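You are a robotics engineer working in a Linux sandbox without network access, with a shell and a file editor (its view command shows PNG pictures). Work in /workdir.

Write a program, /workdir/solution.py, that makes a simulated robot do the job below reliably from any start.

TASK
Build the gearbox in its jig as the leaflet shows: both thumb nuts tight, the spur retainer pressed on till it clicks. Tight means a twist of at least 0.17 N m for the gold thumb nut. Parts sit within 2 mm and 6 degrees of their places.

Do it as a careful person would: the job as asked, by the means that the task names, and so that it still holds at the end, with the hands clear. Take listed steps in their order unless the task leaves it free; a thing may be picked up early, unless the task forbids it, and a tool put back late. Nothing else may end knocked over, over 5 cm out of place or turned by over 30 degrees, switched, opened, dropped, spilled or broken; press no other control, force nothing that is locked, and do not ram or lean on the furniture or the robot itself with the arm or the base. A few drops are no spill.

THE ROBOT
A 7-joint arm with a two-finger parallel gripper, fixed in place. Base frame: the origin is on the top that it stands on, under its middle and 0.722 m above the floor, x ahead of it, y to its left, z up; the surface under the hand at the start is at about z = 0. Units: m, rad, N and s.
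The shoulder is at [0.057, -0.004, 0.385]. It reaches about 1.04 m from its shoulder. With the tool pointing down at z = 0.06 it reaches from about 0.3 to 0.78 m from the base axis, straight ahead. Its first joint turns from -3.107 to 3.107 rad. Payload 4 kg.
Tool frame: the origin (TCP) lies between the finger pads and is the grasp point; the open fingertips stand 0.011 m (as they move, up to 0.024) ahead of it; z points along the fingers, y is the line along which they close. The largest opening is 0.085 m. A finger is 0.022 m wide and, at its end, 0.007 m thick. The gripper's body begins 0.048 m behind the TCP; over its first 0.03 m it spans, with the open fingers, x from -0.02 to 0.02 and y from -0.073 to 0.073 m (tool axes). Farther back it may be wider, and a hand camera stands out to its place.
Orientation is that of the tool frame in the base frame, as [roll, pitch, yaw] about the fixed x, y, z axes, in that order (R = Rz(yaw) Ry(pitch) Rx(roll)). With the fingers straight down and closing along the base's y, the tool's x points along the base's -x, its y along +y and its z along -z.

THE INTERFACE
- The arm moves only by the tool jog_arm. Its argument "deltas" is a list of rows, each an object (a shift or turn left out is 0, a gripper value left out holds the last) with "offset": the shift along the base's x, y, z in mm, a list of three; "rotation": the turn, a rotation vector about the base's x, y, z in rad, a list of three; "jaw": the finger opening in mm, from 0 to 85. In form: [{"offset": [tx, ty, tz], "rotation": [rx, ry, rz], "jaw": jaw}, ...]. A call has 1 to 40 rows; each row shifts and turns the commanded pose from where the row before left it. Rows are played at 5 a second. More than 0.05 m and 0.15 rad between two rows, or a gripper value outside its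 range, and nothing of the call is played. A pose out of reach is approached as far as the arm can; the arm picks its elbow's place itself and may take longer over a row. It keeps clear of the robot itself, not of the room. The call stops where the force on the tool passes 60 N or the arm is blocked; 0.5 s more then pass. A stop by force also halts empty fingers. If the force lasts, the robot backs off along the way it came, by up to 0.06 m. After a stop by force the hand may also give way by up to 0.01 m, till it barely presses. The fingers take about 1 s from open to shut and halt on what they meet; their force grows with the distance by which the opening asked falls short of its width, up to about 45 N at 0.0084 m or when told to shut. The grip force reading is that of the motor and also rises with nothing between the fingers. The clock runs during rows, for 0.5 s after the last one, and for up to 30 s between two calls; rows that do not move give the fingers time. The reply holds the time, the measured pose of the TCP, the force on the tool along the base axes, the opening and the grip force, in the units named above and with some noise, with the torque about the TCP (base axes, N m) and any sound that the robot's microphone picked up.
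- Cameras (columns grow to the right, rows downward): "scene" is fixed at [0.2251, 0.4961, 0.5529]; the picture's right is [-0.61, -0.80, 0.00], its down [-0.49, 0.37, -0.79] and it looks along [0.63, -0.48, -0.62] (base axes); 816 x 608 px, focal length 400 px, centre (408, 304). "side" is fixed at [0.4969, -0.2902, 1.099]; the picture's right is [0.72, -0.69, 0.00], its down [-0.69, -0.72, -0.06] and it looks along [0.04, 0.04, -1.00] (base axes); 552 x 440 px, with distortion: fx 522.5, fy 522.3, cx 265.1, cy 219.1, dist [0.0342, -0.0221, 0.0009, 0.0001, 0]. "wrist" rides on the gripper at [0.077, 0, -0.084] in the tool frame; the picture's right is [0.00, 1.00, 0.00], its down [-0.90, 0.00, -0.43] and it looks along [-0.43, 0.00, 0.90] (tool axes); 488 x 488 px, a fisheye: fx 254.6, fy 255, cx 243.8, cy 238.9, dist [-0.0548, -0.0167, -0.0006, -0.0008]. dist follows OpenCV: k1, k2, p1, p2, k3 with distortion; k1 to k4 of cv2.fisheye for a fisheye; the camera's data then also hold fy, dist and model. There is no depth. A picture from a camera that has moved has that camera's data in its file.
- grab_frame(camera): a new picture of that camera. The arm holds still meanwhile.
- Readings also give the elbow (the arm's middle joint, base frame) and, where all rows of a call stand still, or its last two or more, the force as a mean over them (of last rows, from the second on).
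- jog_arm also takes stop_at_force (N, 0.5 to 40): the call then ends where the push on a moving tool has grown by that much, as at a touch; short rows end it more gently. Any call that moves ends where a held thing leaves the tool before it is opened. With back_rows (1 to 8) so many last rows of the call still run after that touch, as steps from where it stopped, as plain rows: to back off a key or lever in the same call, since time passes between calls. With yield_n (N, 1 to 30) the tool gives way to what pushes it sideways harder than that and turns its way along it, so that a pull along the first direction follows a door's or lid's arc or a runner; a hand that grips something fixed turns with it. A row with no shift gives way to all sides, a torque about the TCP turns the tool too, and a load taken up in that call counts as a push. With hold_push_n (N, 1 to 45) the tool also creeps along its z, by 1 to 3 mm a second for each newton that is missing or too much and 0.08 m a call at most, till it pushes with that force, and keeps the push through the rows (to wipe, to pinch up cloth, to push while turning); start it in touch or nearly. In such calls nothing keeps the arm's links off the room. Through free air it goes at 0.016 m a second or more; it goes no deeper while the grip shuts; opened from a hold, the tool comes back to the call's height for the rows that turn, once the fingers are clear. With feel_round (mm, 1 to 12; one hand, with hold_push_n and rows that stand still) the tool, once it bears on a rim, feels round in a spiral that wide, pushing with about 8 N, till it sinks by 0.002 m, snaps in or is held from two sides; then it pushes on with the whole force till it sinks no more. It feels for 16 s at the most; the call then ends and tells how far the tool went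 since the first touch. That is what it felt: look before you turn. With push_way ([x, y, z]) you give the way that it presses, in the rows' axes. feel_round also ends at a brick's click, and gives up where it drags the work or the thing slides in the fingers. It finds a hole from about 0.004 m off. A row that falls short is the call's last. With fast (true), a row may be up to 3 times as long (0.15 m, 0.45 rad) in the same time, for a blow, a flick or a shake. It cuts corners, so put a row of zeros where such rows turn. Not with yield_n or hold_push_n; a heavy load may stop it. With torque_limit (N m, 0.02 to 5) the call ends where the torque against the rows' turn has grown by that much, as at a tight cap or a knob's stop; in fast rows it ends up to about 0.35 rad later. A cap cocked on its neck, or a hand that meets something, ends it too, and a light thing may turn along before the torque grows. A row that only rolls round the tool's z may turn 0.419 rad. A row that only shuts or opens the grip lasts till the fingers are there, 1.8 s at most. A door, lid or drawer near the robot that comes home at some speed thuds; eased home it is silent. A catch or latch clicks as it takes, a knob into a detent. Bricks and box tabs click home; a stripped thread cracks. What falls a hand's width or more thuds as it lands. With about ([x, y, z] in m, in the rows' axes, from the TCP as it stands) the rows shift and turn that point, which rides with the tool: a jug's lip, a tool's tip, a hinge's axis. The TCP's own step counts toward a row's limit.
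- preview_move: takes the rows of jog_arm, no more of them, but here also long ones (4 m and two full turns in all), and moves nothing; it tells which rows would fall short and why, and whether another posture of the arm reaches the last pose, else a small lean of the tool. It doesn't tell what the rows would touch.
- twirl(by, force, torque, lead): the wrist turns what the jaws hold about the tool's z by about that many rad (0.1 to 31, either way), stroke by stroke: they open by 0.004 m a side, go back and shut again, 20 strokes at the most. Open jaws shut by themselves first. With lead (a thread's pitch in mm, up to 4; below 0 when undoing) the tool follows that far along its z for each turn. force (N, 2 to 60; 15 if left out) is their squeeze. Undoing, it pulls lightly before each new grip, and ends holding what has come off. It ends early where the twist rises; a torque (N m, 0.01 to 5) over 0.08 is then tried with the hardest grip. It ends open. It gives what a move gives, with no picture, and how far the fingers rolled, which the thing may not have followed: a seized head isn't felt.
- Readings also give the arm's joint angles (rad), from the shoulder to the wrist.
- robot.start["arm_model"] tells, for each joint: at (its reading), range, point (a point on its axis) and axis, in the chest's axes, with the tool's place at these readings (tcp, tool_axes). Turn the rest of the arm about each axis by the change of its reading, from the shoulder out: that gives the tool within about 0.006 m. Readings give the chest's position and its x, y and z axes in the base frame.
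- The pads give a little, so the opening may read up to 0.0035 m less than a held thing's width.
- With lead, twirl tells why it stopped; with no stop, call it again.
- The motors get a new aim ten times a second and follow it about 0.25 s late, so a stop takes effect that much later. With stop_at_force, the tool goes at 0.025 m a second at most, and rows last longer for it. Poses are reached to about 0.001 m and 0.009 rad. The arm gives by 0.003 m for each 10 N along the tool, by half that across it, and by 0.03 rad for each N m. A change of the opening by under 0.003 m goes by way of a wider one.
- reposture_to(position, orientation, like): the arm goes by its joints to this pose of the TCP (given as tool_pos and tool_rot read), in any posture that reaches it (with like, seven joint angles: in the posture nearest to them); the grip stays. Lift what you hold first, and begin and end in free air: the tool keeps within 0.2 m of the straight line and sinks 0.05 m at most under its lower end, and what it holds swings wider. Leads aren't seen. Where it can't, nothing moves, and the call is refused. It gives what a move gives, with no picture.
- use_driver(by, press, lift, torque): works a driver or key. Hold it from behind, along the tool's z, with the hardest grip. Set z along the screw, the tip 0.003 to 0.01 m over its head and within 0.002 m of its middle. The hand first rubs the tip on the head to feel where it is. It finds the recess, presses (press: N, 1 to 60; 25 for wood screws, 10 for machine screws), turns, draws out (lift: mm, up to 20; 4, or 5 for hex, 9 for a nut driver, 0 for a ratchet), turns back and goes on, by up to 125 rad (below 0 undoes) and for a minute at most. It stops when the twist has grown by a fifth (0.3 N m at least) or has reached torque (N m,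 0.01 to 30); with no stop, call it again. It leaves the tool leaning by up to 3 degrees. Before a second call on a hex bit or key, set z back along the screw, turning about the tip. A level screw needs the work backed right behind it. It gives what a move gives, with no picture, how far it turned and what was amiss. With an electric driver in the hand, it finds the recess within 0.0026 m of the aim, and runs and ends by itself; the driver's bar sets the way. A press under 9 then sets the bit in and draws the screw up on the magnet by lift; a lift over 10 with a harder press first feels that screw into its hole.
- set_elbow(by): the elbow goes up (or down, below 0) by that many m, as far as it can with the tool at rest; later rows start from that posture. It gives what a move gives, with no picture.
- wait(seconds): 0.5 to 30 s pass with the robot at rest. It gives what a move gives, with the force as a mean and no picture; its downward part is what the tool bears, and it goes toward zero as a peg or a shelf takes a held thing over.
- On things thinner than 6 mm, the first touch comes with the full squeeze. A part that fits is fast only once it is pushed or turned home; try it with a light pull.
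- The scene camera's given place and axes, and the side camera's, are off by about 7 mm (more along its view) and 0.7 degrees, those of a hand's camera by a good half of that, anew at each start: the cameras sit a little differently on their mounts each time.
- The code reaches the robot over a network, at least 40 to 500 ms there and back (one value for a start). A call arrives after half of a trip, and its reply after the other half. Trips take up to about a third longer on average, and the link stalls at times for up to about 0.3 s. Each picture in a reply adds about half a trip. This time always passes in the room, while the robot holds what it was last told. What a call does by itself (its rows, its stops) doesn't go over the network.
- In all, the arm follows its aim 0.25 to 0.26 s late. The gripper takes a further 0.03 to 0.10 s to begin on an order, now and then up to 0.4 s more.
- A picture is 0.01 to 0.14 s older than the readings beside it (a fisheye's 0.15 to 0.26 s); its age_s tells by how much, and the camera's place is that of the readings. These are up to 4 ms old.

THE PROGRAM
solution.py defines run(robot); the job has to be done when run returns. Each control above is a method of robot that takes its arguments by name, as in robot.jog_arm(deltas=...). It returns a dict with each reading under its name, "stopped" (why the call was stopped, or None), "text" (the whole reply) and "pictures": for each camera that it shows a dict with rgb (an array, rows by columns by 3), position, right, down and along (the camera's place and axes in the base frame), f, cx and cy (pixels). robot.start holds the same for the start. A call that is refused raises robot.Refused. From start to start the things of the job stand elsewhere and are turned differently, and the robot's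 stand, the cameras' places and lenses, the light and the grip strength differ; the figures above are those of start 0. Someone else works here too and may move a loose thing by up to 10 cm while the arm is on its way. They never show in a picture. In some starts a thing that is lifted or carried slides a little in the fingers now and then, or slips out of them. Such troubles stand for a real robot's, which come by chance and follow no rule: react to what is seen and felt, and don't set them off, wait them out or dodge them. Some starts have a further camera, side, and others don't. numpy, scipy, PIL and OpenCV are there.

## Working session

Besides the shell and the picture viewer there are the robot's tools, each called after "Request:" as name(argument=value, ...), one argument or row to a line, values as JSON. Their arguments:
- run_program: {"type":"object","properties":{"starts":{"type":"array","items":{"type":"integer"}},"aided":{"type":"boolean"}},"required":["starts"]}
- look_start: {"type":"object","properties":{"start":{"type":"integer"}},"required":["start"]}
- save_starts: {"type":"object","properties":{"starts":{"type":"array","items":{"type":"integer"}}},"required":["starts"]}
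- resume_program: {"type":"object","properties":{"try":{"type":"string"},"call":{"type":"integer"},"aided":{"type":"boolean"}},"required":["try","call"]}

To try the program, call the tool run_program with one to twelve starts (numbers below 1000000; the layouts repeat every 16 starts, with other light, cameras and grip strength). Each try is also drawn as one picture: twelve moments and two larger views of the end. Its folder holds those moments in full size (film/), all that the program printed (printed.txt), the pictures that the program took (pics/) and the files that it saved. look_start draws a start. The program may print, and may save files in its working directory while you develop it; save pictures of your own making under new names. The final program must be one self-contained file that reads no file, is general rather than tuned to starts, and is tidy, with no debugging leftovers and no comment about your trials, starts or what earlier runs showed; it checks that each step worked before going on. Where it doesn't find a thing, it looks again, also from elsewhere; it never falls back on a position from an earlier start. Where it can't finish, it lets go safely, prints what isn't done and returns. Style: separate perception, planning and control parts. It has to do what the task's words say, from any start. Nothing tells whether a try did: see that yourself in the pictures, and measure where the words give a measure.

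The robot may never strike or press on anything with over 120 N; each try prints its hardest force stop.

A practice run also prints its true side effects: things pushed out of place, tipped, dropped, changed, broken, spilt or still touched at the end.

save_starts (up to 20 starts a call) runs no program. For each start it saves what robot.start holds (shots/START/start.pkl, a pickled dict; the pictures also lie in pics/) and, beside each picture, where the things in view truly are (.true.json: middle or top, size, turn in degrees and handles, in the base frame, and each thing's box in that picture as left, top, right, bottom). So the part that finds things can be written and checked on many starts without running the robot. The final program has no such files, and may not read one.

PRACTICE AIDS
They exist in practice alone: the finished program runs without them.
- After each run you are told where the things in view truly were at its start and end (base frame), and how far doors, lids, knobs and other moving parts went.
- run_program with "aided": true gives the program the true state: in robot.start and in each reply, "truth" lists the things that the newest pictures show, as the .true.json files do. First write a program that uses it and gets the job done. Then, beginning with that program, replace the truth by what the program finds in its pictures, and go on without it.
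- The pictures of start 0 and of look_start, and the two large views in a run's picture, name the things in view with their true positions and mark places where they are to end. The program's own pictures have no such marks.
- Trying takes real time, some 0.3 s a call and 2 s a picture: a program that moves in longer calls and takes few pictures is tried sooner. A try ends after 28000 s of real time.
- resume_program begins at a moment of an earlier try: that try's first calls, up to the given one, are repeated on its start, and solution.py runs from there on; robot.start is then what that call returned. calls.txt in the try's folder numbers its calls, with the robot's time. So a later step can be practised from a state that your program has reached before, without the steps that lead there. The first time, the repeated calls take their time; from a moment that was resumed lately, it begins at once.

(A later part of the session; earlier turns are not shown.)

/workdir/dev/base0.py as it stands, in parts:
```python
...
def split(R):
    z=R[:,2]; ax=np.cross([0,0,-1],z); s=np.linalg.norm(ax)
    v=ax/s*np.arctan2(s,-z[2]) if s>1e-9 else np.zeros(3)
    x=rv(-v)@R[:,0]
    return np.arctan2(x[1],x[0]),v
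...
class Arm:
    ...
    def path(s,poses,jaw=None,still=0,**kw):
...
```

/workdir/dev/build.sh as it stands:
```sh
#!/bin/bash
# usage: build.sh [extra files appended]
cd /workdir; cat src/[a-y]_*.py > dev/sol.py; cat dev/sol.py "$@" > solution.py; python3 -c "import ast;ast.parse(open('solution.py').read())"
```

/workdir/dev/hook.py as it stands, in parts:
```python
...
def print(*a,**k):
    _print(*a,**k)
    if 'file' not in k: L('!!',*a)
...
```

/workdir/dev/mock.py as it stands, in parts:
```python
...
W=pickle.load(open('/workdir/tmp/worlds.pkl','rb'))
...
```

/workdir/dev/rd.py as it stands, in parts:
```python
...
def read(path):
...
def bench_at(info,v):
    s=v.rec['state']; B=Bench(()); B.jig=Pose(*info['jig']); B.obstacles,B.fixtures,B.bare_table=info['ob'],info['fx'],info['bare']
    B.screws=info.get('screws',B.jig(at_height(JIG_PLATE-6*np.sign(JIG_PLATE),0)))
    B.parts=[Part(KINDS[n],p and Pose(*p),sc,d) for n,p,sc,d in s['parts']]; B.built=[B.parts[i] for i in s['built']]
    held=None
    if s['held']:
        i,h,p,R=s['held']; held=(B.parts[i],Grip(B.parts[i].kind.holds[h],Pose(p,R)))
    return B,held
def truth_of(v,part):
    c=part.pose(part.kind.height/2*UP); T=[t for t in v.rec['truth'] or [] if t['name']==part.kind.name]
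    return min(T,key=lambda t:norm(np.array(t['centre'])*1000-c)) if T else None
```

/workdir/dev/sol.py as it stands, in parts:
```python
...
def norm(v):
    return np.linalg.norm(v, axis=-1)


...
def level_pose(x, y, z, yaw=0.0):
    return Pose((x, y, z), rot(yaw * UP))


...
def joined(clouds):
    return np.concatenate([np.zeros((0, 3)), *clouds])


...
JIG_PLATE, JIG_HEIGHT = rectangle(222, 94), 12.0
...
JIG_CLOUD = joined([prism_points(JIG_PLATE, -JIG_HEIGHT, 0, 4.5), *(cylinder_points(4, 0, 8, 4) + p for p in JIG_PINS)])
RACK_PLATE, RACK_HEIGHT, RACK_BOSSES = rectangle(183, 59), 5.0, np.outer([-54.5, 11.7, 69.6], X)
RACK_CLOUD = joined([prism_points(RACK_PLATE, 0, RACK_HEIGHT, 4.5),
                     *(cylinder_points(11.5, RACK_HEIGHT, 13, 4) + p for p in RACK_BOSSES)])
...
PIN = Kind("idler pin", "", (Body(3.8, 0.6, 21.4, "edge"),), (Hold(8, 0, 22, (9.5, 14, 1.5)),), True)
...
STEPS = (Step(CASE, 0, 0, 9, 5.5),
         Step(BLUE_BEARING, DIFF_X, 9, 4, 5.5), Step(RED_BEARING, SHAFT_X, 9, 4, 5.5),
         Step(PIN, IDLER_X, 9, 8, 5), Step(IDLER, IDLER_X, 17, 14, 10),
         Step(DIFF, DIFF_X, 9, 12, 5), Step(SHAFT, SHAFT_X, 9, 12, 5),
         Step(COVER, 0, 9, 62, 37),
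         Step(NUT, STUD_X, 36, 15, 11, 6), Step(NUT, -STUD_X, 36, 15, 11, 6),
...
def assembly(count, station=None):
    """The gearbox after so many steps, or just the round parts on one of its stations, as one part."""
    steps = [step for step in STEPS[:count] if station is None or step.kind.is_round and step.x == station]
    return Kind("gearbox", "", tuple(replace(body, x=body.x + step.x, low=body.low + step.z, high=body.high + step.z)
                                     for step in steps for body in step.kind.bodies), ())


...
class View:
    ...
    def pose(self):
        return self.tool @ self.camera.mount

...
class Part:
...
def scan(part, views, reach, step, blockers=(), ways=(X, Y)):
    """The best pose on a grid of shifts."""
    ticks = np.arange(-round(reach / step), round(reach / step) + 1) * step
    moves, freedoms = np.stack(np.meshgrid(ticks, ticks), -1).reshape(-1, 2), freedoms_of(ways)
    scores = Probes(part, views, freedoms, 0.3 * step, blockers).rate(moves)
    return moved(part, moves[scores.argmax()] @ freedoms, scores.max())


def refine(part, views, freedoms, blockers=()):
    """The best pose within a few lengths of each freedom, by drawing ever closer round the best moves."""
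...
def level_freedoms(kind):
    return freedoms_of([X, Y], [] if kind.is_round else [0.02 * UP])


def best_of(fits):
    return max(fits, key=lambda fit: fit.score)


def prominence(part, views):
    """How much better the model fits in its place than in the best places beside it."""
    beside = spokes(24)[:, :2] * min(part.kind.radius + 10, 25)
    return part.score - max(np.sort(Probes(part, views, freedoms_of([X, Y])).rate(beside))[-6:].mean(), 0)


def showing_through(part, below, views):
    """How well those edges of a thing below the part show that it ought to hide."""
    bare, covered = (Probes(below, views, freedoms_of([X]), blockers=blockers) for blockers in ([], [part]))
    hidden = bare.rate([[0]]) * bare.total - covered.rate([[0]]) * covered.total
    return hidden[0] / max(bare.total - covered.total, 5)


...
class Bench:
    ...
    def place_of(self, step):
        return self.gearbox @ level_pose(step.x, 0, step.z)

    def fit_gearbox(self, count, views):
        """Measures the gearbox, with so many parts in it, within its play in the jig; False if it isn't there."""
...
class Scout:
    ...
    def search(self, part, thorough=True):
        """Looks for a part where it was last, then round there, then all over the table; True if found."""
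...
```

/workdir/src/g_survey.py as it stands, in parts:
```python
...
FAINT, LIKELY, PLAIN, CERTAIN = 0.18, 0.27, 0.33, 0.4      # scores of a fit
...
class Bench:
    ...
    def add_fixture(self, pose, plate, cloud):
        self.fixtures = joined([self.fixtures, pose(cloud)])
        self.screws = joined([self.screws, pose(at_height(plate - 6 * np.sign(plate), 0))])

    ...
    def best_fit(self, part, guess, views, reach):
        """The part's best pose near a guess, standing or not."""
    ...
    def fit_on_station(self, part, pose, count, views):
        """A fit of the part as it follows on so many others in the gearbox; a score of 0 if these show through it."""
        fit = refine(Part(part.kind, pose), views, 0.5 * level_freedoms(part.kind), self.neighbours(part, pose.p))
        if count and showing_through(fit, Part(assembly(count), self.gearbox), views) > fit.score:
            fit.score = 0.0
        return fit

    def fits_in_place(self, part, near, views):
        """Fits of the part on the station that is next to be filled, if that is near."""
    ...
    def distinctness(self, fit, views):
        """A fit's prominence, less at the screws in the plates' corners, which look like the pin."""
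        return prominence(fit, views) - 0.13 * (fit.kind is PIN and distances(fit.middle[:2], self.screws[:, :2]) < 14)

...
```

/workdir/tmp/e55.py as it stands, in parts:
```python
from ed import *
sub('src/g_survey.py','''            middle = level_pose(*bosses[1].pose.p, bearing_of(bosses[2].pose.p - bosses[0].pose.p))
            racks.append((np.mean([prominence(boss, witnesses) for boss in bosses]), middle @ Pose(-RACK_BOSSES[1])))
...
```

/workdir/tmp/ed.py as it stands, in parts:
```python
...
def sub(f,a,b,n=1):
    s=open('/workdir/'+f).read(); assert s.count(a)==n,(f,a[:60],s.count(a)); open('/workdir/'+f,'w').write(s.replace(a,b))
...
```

View /workdir/tmp/a.png

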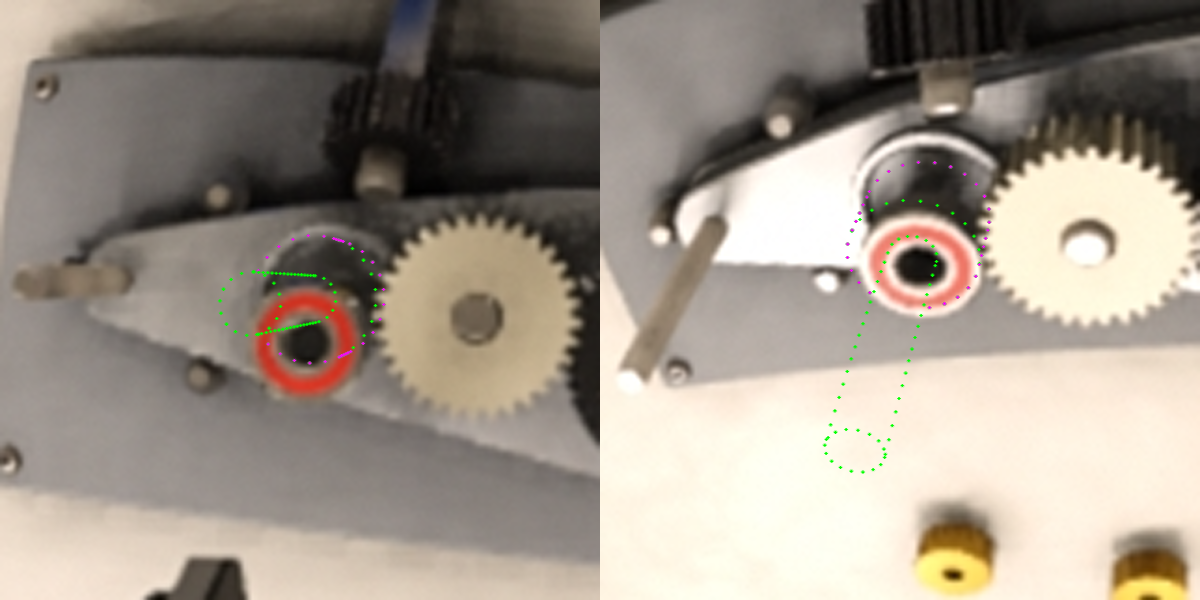

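```bash
cd /workdir; cat > tmp/t86.py <<'E'
import sys; sys.path.insert(0,'/workdir/dev')
from rd import *
cv2.setNumThreads(1); import collections
P=collections.defaultdict(list); A=collections.defaultdict(list)
R=sorted(glob.glob('runs/017_start*'))+['runs/018_start%d'%s for s in (65,67,68,69,72,74,77)]+['runs/023_start%d'%s for s in (80,81,82,83,85,86,87,91)]
def measures(B,i,views):
    s=STEPS[i]; p=refine(Part(s.kind,B.place_of(s)),views,.5*level_freedoms(s.kind),B.built[:i])
    low=Part(assembly(i,s.x),B.gearbox)
    return p.score,prominence(p,views),showing_through(p,scan(low,views,8,1.0),views) if low.kind.bodies else 0
info,V=read('runs/024_start94'); views=V[6:8]; B,_=bench_at(info,views[0]); B.gearbox=B.jig; B.fit_gearbox(7,views); print(measures(B,6,views))
for r in R:
    info,V=read(r); G=[v for v in V if v.tag.startswith('view_gearbox')]
    for a,b in zip(G,G[1:]):
        if b.n!=a.n+1: continue
        B,_=bench_at(info,b); n=len(B.built)+('check_seated' in b.tag)
        B.built=[Part(s.kind) for s in STEPS[:n]]
        if not 3<n<8 or not B.fit_gearbox(n,[a,b]): continue
        for i,D in ((n-1,P),(n,A)):
            if 3<i<7: D[i].append(measures(B,i,[a,b]))
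for i in range(4,7):
    f=lambda x:np.percentile(x,[0,10,90,100])
    for name,p in (('present',np.array(P[i])),('absent',np.array(A[i]))): print(i,STEPS[i].kind.name[:8],name,f(p[:,0]),'prom',f(p[:,1]),'diff',f(p[:,0]-p[:,2]))
E
python3 tmp/t86.py
```

```text
(np.float64(0.37281581936769653), np.float64(0.0592240774280296), np.float64(0.3851841699213036))
4 idler ge present [0.4  0.46 0.54 0.6 ] prom [0.34 0.39 0.47 0.55] diff [0.11 0.12 0.26 0.29]
4 idler ge absent [-0.01  0.03  0.12  0.16] prom [-0.11 -0.04  0.04  0.05] diff [-0.68 -0.63 -0.44 -0.37]
5 differen present [0.51 0.51 0.62 0.67] prom [0.22 0.24 0.31 0.32] diff [0.36 0.38 0.5  0.52]
5 differen absent [0.19 0.22 0.28 0.42] prom [-0.07 -0.02  0.03  0.12] diff [-0.43 -0.41 -0.34 -0.06]
6 top shaf present [0.44 0.45 0.52 0.59] prom [0.17 0.19 0.25 0.31] diff [0.26 0.32 0.4  0.4 ]
6 top shaf absent [0.24 0.27 0.55 0.6 ] prom [-0.02  0.02  0.24  0.32] diff [-0.37 -0.34 -0.13  0.37]
```

```bash
cd /workdir/tmp; cat > e57.py <<'E'
from ed import *
sub('src/g_survey.py','''        """A fit of the part as it follows on so many others in the gearbox; a score of 0 if these show through it."""
''','''        """A fit of the part as it follows on so many others in the gearbox; a score of 0 if it is just these."""
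''')
sub('src/g_survey.py','''        if count and showing_through(fit, Part(assembly(count), self.gearbox), views) > fit.score:
''','''        mere_shadow = part.kind.colour == "black" and prominence(fit, views) < 0.1
        if mere_shadow or count and showing_through(fit, Part(assembly(count), self.gearbox), views) > fit.score:
''')
E
python3 e57.py; cd ..; dev/build.sh dev/hook.py; grep -n "fixtures\|best_fit\|fits_in_place\|prominence" dev/mock.py | cut -c1-200; cat > tmp/t87.py <<'E'
import sys,re; sys.path.insert(0,'/workdir/dev')
from rd import *
cv2.setNumThreads(1)
# replay logged inspections of the pin with the new rules
for run in sys.argv[1:]:
    info,V=read('runs/'+run); W={v.n:v for v in V}; k=0
    for l in open('runs/'+run+'/log.txt'):
        m=re.search(r'inspect #(\d+) (idler pin) (\w+) guess \[(.*?)\] \S+ \| idler pin (\S+)',l)
        if not m or float(l.split()[0])<300: continue
        k+=1
        if k>9: break
        n=int(m[1]); g=np.array(m[4].split(),float); views=[W[i] for i in (n-2,n-1,n) if W[i].tag.startswith('inspect') and W[i].rec['state']['parts'][3][1] is not None and norm(W[i].rec['state']['parts'][3][1][0]-W[n].rec['state']['parts'][3][1][0])<.1]
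        B,_=bench_at(info,views[0]); B.gearbox=B.jig; B.fixtures=B.screws=joined([]); B.add_fixture(B.jig,JIG_PLATE,JIG_CLOUD); B.add_fixture(B.jig@level_pose(208,129,-12,np.pi),RACK_PLATE,RACK_CLOUD)
        part=B.parts[3]; part.handled=True; guess=Part(PIN,part.pose); target=guess.middle
        for vs in ([views[:2],views] if len(views)>2 else [views]):
            fit=B.best_fit(part,guess,vs,10)
            if fit.score>FAINT and norm((fit.middle-target)[:2])>8: fit=B.best_fit(part,fit,vs,10)
            fit.score=min(fit.score,B.distinctness(fit,vs)+.11); fit=best_of([fit,*B.fits_in_place(part,target,vs)])
            if fit.score>CERTAIN or fit.score<.15: break
        t=truth_of(views[-1],fit)
        print(run,n,m[3],m[5],'-> %.2f'%fit.score,fit.middle,'t%.0f'%np.degrees(fit.pose.tilt),'TRUE' if t and norm(np.array(t['centre'])*1000-fit.middle)<5 else 'near' if t and norm(np.array(t['centre'])*1000-g)<20 else '',flush=True)
E
export OMP_NUM_THREADS=1 OPENBLAS_NUM_THREADS=1; (timeout 500 python3 tmp/t87.py 023_start90 023_start94 023_start83 023_start85 023_start87 > tmp/o1.txt 2>&1) & timeout 500 python3 tmp/t87.py 023_start89 018_start79 018_start76; wait; cat tmp/o1.txt
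```

```text
68:sol.prominence=lambda p,v:p.score
71:Bench.best_fit=lambda s,p,g,v,r:(near(p.kind,g.pose,r) or [Part(p.kind,g.pose)])[0]
75:    global B,A; B=self.bench; A=self.arm; B.obstacles=w['ob']; B.fixtures=w['fx']; B.gearbox=B.jig=jig=Pose(*w['jig']); self.floor=0
023_start89 43 False s-0.28 -> -0.28 [269.09 230.94   9.29] t25 
023_start89 48 True s0.36 -> 0.24 [255.13 364.82  23.  ] t0 
023_start89 51 True s0.30 -> 0.17 [253.92 155.21  23.  ] t0 
023_start89 53 False s-0.27 -> 0.39 [275.82 244.57  32.  ] t0 TRUE
023_start89 72 False s0.16 -> 0.16 [-109.29  724.51    3.8 ] t90 
023_start89 75 False s-0.27 -> -0.27 [292.9  220.64  19.36] t91 
023_start89 81 True s0.29 -> 0.16 [262.08 367.18  15.8 ] t90 
023_start89 85 True s0.28 -> 0.12 [246.54 370.45  15.8 ] t90 
023_start89 91 False s0.27 -> 0.14 [330.77 145.39  15.8 ] t90 
018_start79 48 False s-0.02 -> 0.29 [ 495.43 -151.02   12.91] t88 
018_start79 52 True s0.41 -> 0.40 [ 503.33 -336.25   11.  ] t0 
018_start79 56 True s0.37 -> 0.37 [ 503.47 -336.74   11.  ] t0 
018_start79 59 True s0.45 -> 0.45 [ 503.69 -335.93   11.  ] t0 
018_start79 64 True s0.52 -> 0.32 [ 616.26 -191.14   24.8 ] t90 
018_start79 68 False s0.17 -> 0.25 [ 602.52 -161.82   24.8 ] t90 
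018_start79 73 True s0.27 -> 0.27 [ 511.63 -336.46   11.71] t62 
018_start79 76 True s0.35 -> 0.44 [ 783.09 -188.91   19.67] t30 
018_start79 78 True s0.43 -> 0.41 [ 750.27 -140.42   15.8 ] t90 
018_start76 69 False s0.20 -> 0.54 [ 160.93 -508.22   15.8 ] t90 TRUE
018_start76 74 True s0.28 -> 0.15 [ 236.07 -645.06   23.  ] t0 
018_start76 77 False s-0.16 -> -0.14 [ 325.47 -679.16   15.76] t15 
018_start76 80 False s0.26 -> 0.16 [ 161.37 -647.59   15.8 ] t90 
018_start76 82 False s0.04 -> 0.04 [ 237.67 -321.81   11.  ] t0 
018_start76 84 False s-0.19 -> -0.21 [ 157.54 -504.96    8.95] t12 
018_start76 86 False s0.02 -> 0.02 [ 238.4  -356.13   11.  ] t0 
018_start76 101 True s0.31 -> 0.31 [290.68 -99.86   3.8 ] t90 
018_start76 104 True s0.32 -> 0.21 [ 276.97 -814.09   14.31] t44 
023_start90 42 False s0.27 -> 0.63 [395.78 -20.5   32.  ] t0 TRUE
023_start90 46 False s-0.15 -> -0.15 [466.79 164.97   9.42] t15 
023_start90 48 False s-0.16 -> -0.16 [409.86 138.25   3.8 ] t90 
023_start90 51 True s0.30 -> 0.17 [445.32  78.02  15.8 ] t90 
023_start90 66 True s0.28 -> 0.10 [ 351.19 -130.03   15.8 ] t90 
023_start90 69 True s0.30 -> 0.07 [ 288.64 -352.27    8.8 ] t90 
023_start90 72 False s0.25 -> 0.25 [ 253.65 -452.54    3.8 ] t90 
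023_start90 78 True s0.31 -> 0.18 [436.03  82.74  19.  ] t28 
023_start90 82 True s0.29 -> 0.17 [445.79  79.81  15.8 ] t90 
023_start94 41 False s-0.08 -> -0.08 [ 489.76 -270.05    3.8 ] t90 
023_start94 45 False s0.02 -> 0.02 [ 699.52 -118.06   11.  ] t0 
023_start94 48 False s0.18 -> 0.18 [ 634.82 -172.25   20.8 ] t20 
023_start94 51 False s0.22 -> 0.22 [ 648.32 -154.35    3.8 ] t90 
023_start94 65 True s0.42 -> 0.42 [ 565.09 -226.87    3.8 ] t90 TRUE
023_start94 70 True s0.55 -> 0.55 [ 446.75 -344.66    3.8 ] t90 TRUE
023_start94 73 True s0.54 -> 0.54 [591.05  -6.43  11.  ] t0 
023_start83 43 True s0.44 -> 0.44 [ 316.08 -555.54    3.8 ] t90 TRUE
023_start83 48 True s0.50 -> 0.50 [  77.1  -528.77   11.  ] t0 TRUE
023_start85 41 True s0.53 -> 0.53 [ 518.58 -225.27   11.  ] t0 TRUE
023_start87 60 False s0.15 -> 0.15 [383.81 346.56   3.8 ] t90 
023_start87 64 True s0.56 -> 0.56 [342.16 385.23   3.8 ] t90 TRUE
023_start87 69 True s0.42 -> 0.42 [477.95 103.47  11.  ] t0 TRUE
```

```bash
cd /workdir; sed -i "s/B.fixtures=w\['fx'\];/B.fixtures=w['fx']; B.screws=np.zeros((1,3));/" dev/mock.py; sed -i "s/^Bench.best_fit=/Bench.fits_in_place=lambda *a:[]\nBench.best_fit=/" dev/mock.py; export OMP_NUM_THREADS=1 OPENBLAS_NUM_THREADS=1; (timeout 280 python3 dev/mock.py 0.1 3 > tmp/o1.txt 2>&1) & timeout 280 python3 dev/mock.py 0 0 2>&1 | cut -c1-200 | tail -20; wait; cut -c1-200 tmp/o1.txt | tail -40; awk 'length>120' dev/sol.py; dev/build.sh dev/hook.py; rm -rf tmp/src_025; cp -r src tmp/src_025
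```

```text
0 22s 402 calls differential gear lean10/10 w12 | top shaft lean20/20 w8 | gold thumb nut lean55/55 w22 | yellow spur gear lean10/10 w53 | !! The gearbox is built.
1 18s 379 calls differential gear lean10/10 w12 | small red bearing lean10/10 w22 | yellow spur gear lean20/20 w53 | spur retainer lean40/40 w16 | !! The gearbox is built.
2 17s 419 calls differential gear lean30/30 w12 | top shaft lean10/10 w8 | gold thumb nut lean10/10 w22 | slipper plate lean50/50 w38 | !! The gearbox is built.
3 18s 398 calls idler gear lean10/10 w31 | top shaft lean30/30 w8 | yellow spur gear lean20/20 w53 | !! The gearbox is built.
5 15s 395 calls differential gear lean10/10 w12 | gold thumb nut lean20/20 w22 | slipper plate lean40/40 w38 | yellow spur gear lean20/20 w53 | !! The gearbox is built.
6 15s 389 calls idler pin lean30/30 w8 | idler gear lean20/20 w31 | differential gear lean30/30 w12 | gearbox cover lean10/10 w59 | slipper plate lean10/10 w38 | !! The gearbox is built.
7 15s 381 calls top shaft lean10/10 w8 | gearbox cover lean10/10 w59 | yellow spur gear lean20/20 w53 | !! The gearbox is built.
9 35s 429 calls idler pin lean10/10 w8 | idler gear lean30/30 w31 | differential gear lean10/10 w12 | top shaft lean100/21 w8 | top shaft lean40/59 w8 | gold thumb nut lean30/30 w22 | large blue beari
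10 14s 395 calls idler gear lean10/10 w31 | differential gear lean10/10 w12 | gold thumb nut lean10/10 w22 | !! The gearbox is built.
11 19s 421 calls idler pin lean30/30 w8 | idler gear lean40/40 w31 | differential gear lean20/11 w12 | gold thumb nut lean20/20 w22 | slipper plate lean40/40 w38 | yellow spur gear lean20/20 w53 | !! 
13 17s 397 calls idler gear lean10/10 w31 | differential gear lean20/20 w12 | gold thumb nut lean20/20 w22 | !! The gearbox is built.
14 15s 379 calls differential gear lean20/20 w12 | slipper plate lean40/40 w38 | yellow spur gear lean10/10 w53 | !! The gearbox is built.
0 35s 556 calls DROP gearbox case t0 [ 8. 31.] | differential gear lean10/10 w12 | top shaft lean20/20 w8 | DROP top shaft t0 [ 229. -135.] | top shaft lean10/10 w8 | DROP top shaft t99 [  47. -121.] 
1 122s 618 calls DROP large blue bearing t0 [-102.    7.] | DROP idler gear t90 [-74. -62.] | idler gear lean45/45 w31 | differential gear lean10/10 w12 | DROP differential gear t128 [54. 44.] | diffe
2 52s 653 calls DROP large blue bearing t0 [83. 27.] | differential gear lean30/30 w12 | top shaft lean10/10 w8 | DROP gearbox cover t0 [-166.   63.] | gold thumb nut lean10/10 w22 | DROP gold thumb n
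3 54s 706 calls DROP large blue bearing t0 [ 23. -44.] | idler gear lean10/10 w31 | DROP idler gear t90 [150.  66.] | idler gear lean45/45 w31 | top shaft lean30/30 w8 | DROP gearbox cover t0 [-275.  
```

```bash
cd /workdir && dev/build.sh dev/hook.py && wc -l solution.py && python -c "import ast;ast.parse(open('solution.py').read())" && cat dev/hook.py && ls runs | tail -5
```

```text
2291 solution.py


# ---- dev hook ----
import pickle, time, sys, traceback, functools
np.set_printoptions(precision=1,suppress=True,linewidth=200)
cv2.setNumThreads(1)
class D: f=None; arm=None; truth=[]; n=0; bench=None; pk=None; fitter=None; last=None
def L(*a):
    if D.f is None: D.f=open('log.txt','w')
    print('%6.1f'%(D.arm.reply['t'] if D.arm else 0),*a,file=D.f,flush=True)
def PK(o):
    if D.pk is None: D.pk=open('shots.pkl','wb')
    pickle.dump(o,D.pk); D.pk.flush()
def err(part):
    if part.pose is None: return 'none'
    c=part.pose(part.kind.height/2*UP); T=[t for t in D.truth or [] if t['name']==part.kind.name and 'centre' in t]
    s='%s s%.2f at %s tilt %.0f'%(part.kind.name,part.score,c,np.degrees(part.pose.tilt))
    if not T: return s
    t=min(T,key=lambda t:norm(np.array(t['centre'])*1000-c))
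    return s+' ERR %s ttilt %s'%(c-np.array(t['centre'])*1000,t['tilt'])+('' if part.kind.is_round else ' dyaw %.1f'%np.degrees(wrap(part.pose.yaw-np.radians(t['yaw']))))
def state():
    b=D.bench; f=D.fitter
    return dict(parts=[(p.kind.name,None if p.pose is None else (p.pose.p,p.pose.R),p.score,p.disturbed) for p in b.parts],built=[b.parts.index(p) for p in b.built],
        held=None if f.part is None else (b.parts.index(f.part),0 if f.grip.hold.loose else f.part.kind.holds.index(f.grip.hold),f.grip.pose.p,f.grip.pose.R))
def around(cls,name,after=None,before=None):
    g=globals(); old=g[name] if cls is None else getattr(cls,name)
    def new(*a,**k):
        if before: before(*a,**k)
        r=old(*a,**k)
        if after: after(r,*a,**k)
        return r
    if cls is None: g[name]=new
    else: setattr(cls,name,new)
STD=('stops so far','t:','tool_','force:','torque:','opening','grip_f','joint','elbow','chest','mean force')
class Spy:
    def __init__(s,r): s._r=r; s.start=r.start; s.Refused=r.Refused; s.calls=0
    def __getattr__(s,n):
        def f(**k):
            s.calls+=1
            try: r=getattr(s._r,n)(**k)
            except s._r.Refused as e: L('  REFUSED',n,k.get('position'),str(e)[:150]); raise
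            if n=='grab_frame': D.truth=r.get('truth')
            else:
                x=[l for l in r['text'].split('\n') if l and not l.startswith(STD) and 'changed by as much' not in l]
                if x: L('  >>',n,' / '.join(x).replace('; the commanded pose is now the measured one','')[:260],'F',r['force'],*(['q7 %.2f->%.2f'%(D.arm.joints[6],r['joint angles'][6]),'moved',np.array(r['tool_pos'])*1000-D.arm.tool.p,r['stopped']] if n=='twirl' else []))
                watch(n,r)
                if r['t']>LIMIT and not D.over: D.over=True; raise TimeoutError
            return r
        return f
LIMIT=2600; D.over=False; D.rel=None
def watch(n,r):
    f=D.fitter
    if f is None or f.part is None or not r.get('truth'): D.rel=None; return
    tool=Pose(np.array(r["tool_pos"])*1000,Rotation.from_euler("xyz",r["tool_rot"]).as_matrix())
    T=[t for t in r['truth'] if t['name']==f.part.kind.name and 'centre' in t]
    if not T: return
    t=min(T,key=lambda t:norm(np.array(t['centre'])*1000-tool.p)); rel=tool.local(np.array(t['centre'])*1000)
    if D.rel is None: D.rel=f.grip.pose.local(f.part.kind.height/2*UP)
    if norm(rel-D.rel)>1.6: L('  SLID',n,'t %.1f'%r['t'],rel-D.rel,'tilt',t['tilt'],'open %.1f'%(r['opening']*1000)); D.rel=rel
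def _look(v,arm):
    tag='<'.join(f.name for f in traceback.extract_stack()[::-1] if f.name not in('new','_look','view_from','view','<listcomp>'))[:40]
    PK(dict(n=D.n,png=cv2.imencode('.png',v.rgb)[1],tag=tag,p=v.tool.p,R=v.tool.R,opening=v.opening,truth=D.truth,t=arm.reply['t'],state=state(),call=arm.robot.calls)); v.n=D.n; D.n+=1
around(Arm,'look',_look)
def _init(r,f,arm,bench,scout): D.arm,D.bench,D.fitter=arm,bench,f; PK(dict(pic=arm.robot.start['pictures']['wrist'],start={k:v for k,v in arm.robot.start.items() if k!='pictures'}))
around(Fitter,'__init__',_init)
def _map(r,s):
    b=s.bench; m=s.arm.camera.mount; PK(dict(mount=(m.p,m.R),jig=(b.jig.p,b.jig.R),ob=b.obstacles,fx=b.fixtures,bare=b.bare_table,screws=b.screws)); L('mapped jig',b.jig.p,np.degrees(b.jig.yaw).round(1),'bare',len(b.bare_table),'cpu %.0f'%time.process_time())
around(Scout,'map_bench',_map); around(Scout,'take_stock',None,lambda s:_map(0,s))
around(Scout,'inspect',lambda r,s,p,g:L(' inspect #%d'%(D.n-1),p.kind.name,r,'guess',g.middle,'%.2f'%g.score,'|',err(D.last) if D.last else ''))
around(Bench,'best_fit',lambda r,*a:setattr(D,'last',r))
around(None,'fit_anew',lambda r,*a:setattr(D,'lvl',r))
around(Scout,'refit',lambda r,s,p,v,reach,*a:L('  refit #%d'%(D.n-1),sys._getframe(2).f_code.co_name,r,err(D.lvl)) if reach!=4 else 0)
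around(None,'fit_level',lambda r,*a:setattr(D,'fl',r))
around(Bench,'fit_gearbox',lambda r,b,n,v:L('  gearbox #%d'%(D.n-1),r,len(v),'s%.2f'%D.fl.score,'play',b.jig.local(D.fl.pose.p)[:2],err(Part(CASE,D.fl.pose)).split('tilt 0',1)[-1]))
around(None,'showing_through',lambda r,p,*a:r<p.score-.15 or L('  through %.2f'%r,err(p)))
around(Bench,'fit_place',lambda r,b,s,v:norm(r.p-b.place_of(s).p)<.6 or L('  place shift',r.p-b.place_of(s).p))
around(None,'fit_held',lambda r,p,v,*a:L('  held #%d'%v.n,'swing %.0f'%np.degrees(r.pose.angle_to(p.pose)),'s%.2f'%r.score,err(r).split('ERR')[-1]))
D.step=None
around(Fitter,'attempt',None,lambda f,s:D.step is s or setattr(D,'step',s) or L('=====',STEPS.index(s),s.kind.name,'call',f.arm.robot.calls,'cpu %.0f'%time.process_time()))
around(None,'plan_move',lambda r,b,s,p,*a:r and L(' plan','' if r.part is p else 'OTHER '+r.part.kind.name,'direct',r.building,'w',r.grip.hold.width,'lean %.0f'%np.degrees(r.grip.lean),'tip %.1f'%lowest(r.grip.pose,hand_boxes(r.grip.hold.width))[0],'q',posture(r.source@r.grip.pose)))
around(Arm,'creep',lambda r,a,g,*x:r and norm(a.tool.p-g.p)<1 or L('  creep',r,a.tool.p-g.p,'F',a.force))
around(Arm,'touch',lambda r,a,g,*x:L('  touch',a.tool.p-g.p,'F',a.force))
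around(Arm,'press',lambda r,a,f,*x,**k:L('  press',f,k,a.tool.p,'F',a.force,'open %.1f'%a.opening))
around(Arm,'grasp',lambda r,a,w:L('  grasp',r,w.width,w.loose,'%.1f'%a.opening,a.reply['grip_force'],'F',a.force))
_print=print
def print(*a,**k):
    _print(*a,**k)
    if 'file' not in k: L('!!',*a)
_run=run
def run(robot):
    try: _run(Spy(robot))
    except TimeoutError: L('!! LIMIT')
    except Exception: L(traceback.format_exc()); raise
    finally: L('end cpu %.0f'%time.process_time())
023_start90
023_start91
023_start93
023_start94
024_start94
```

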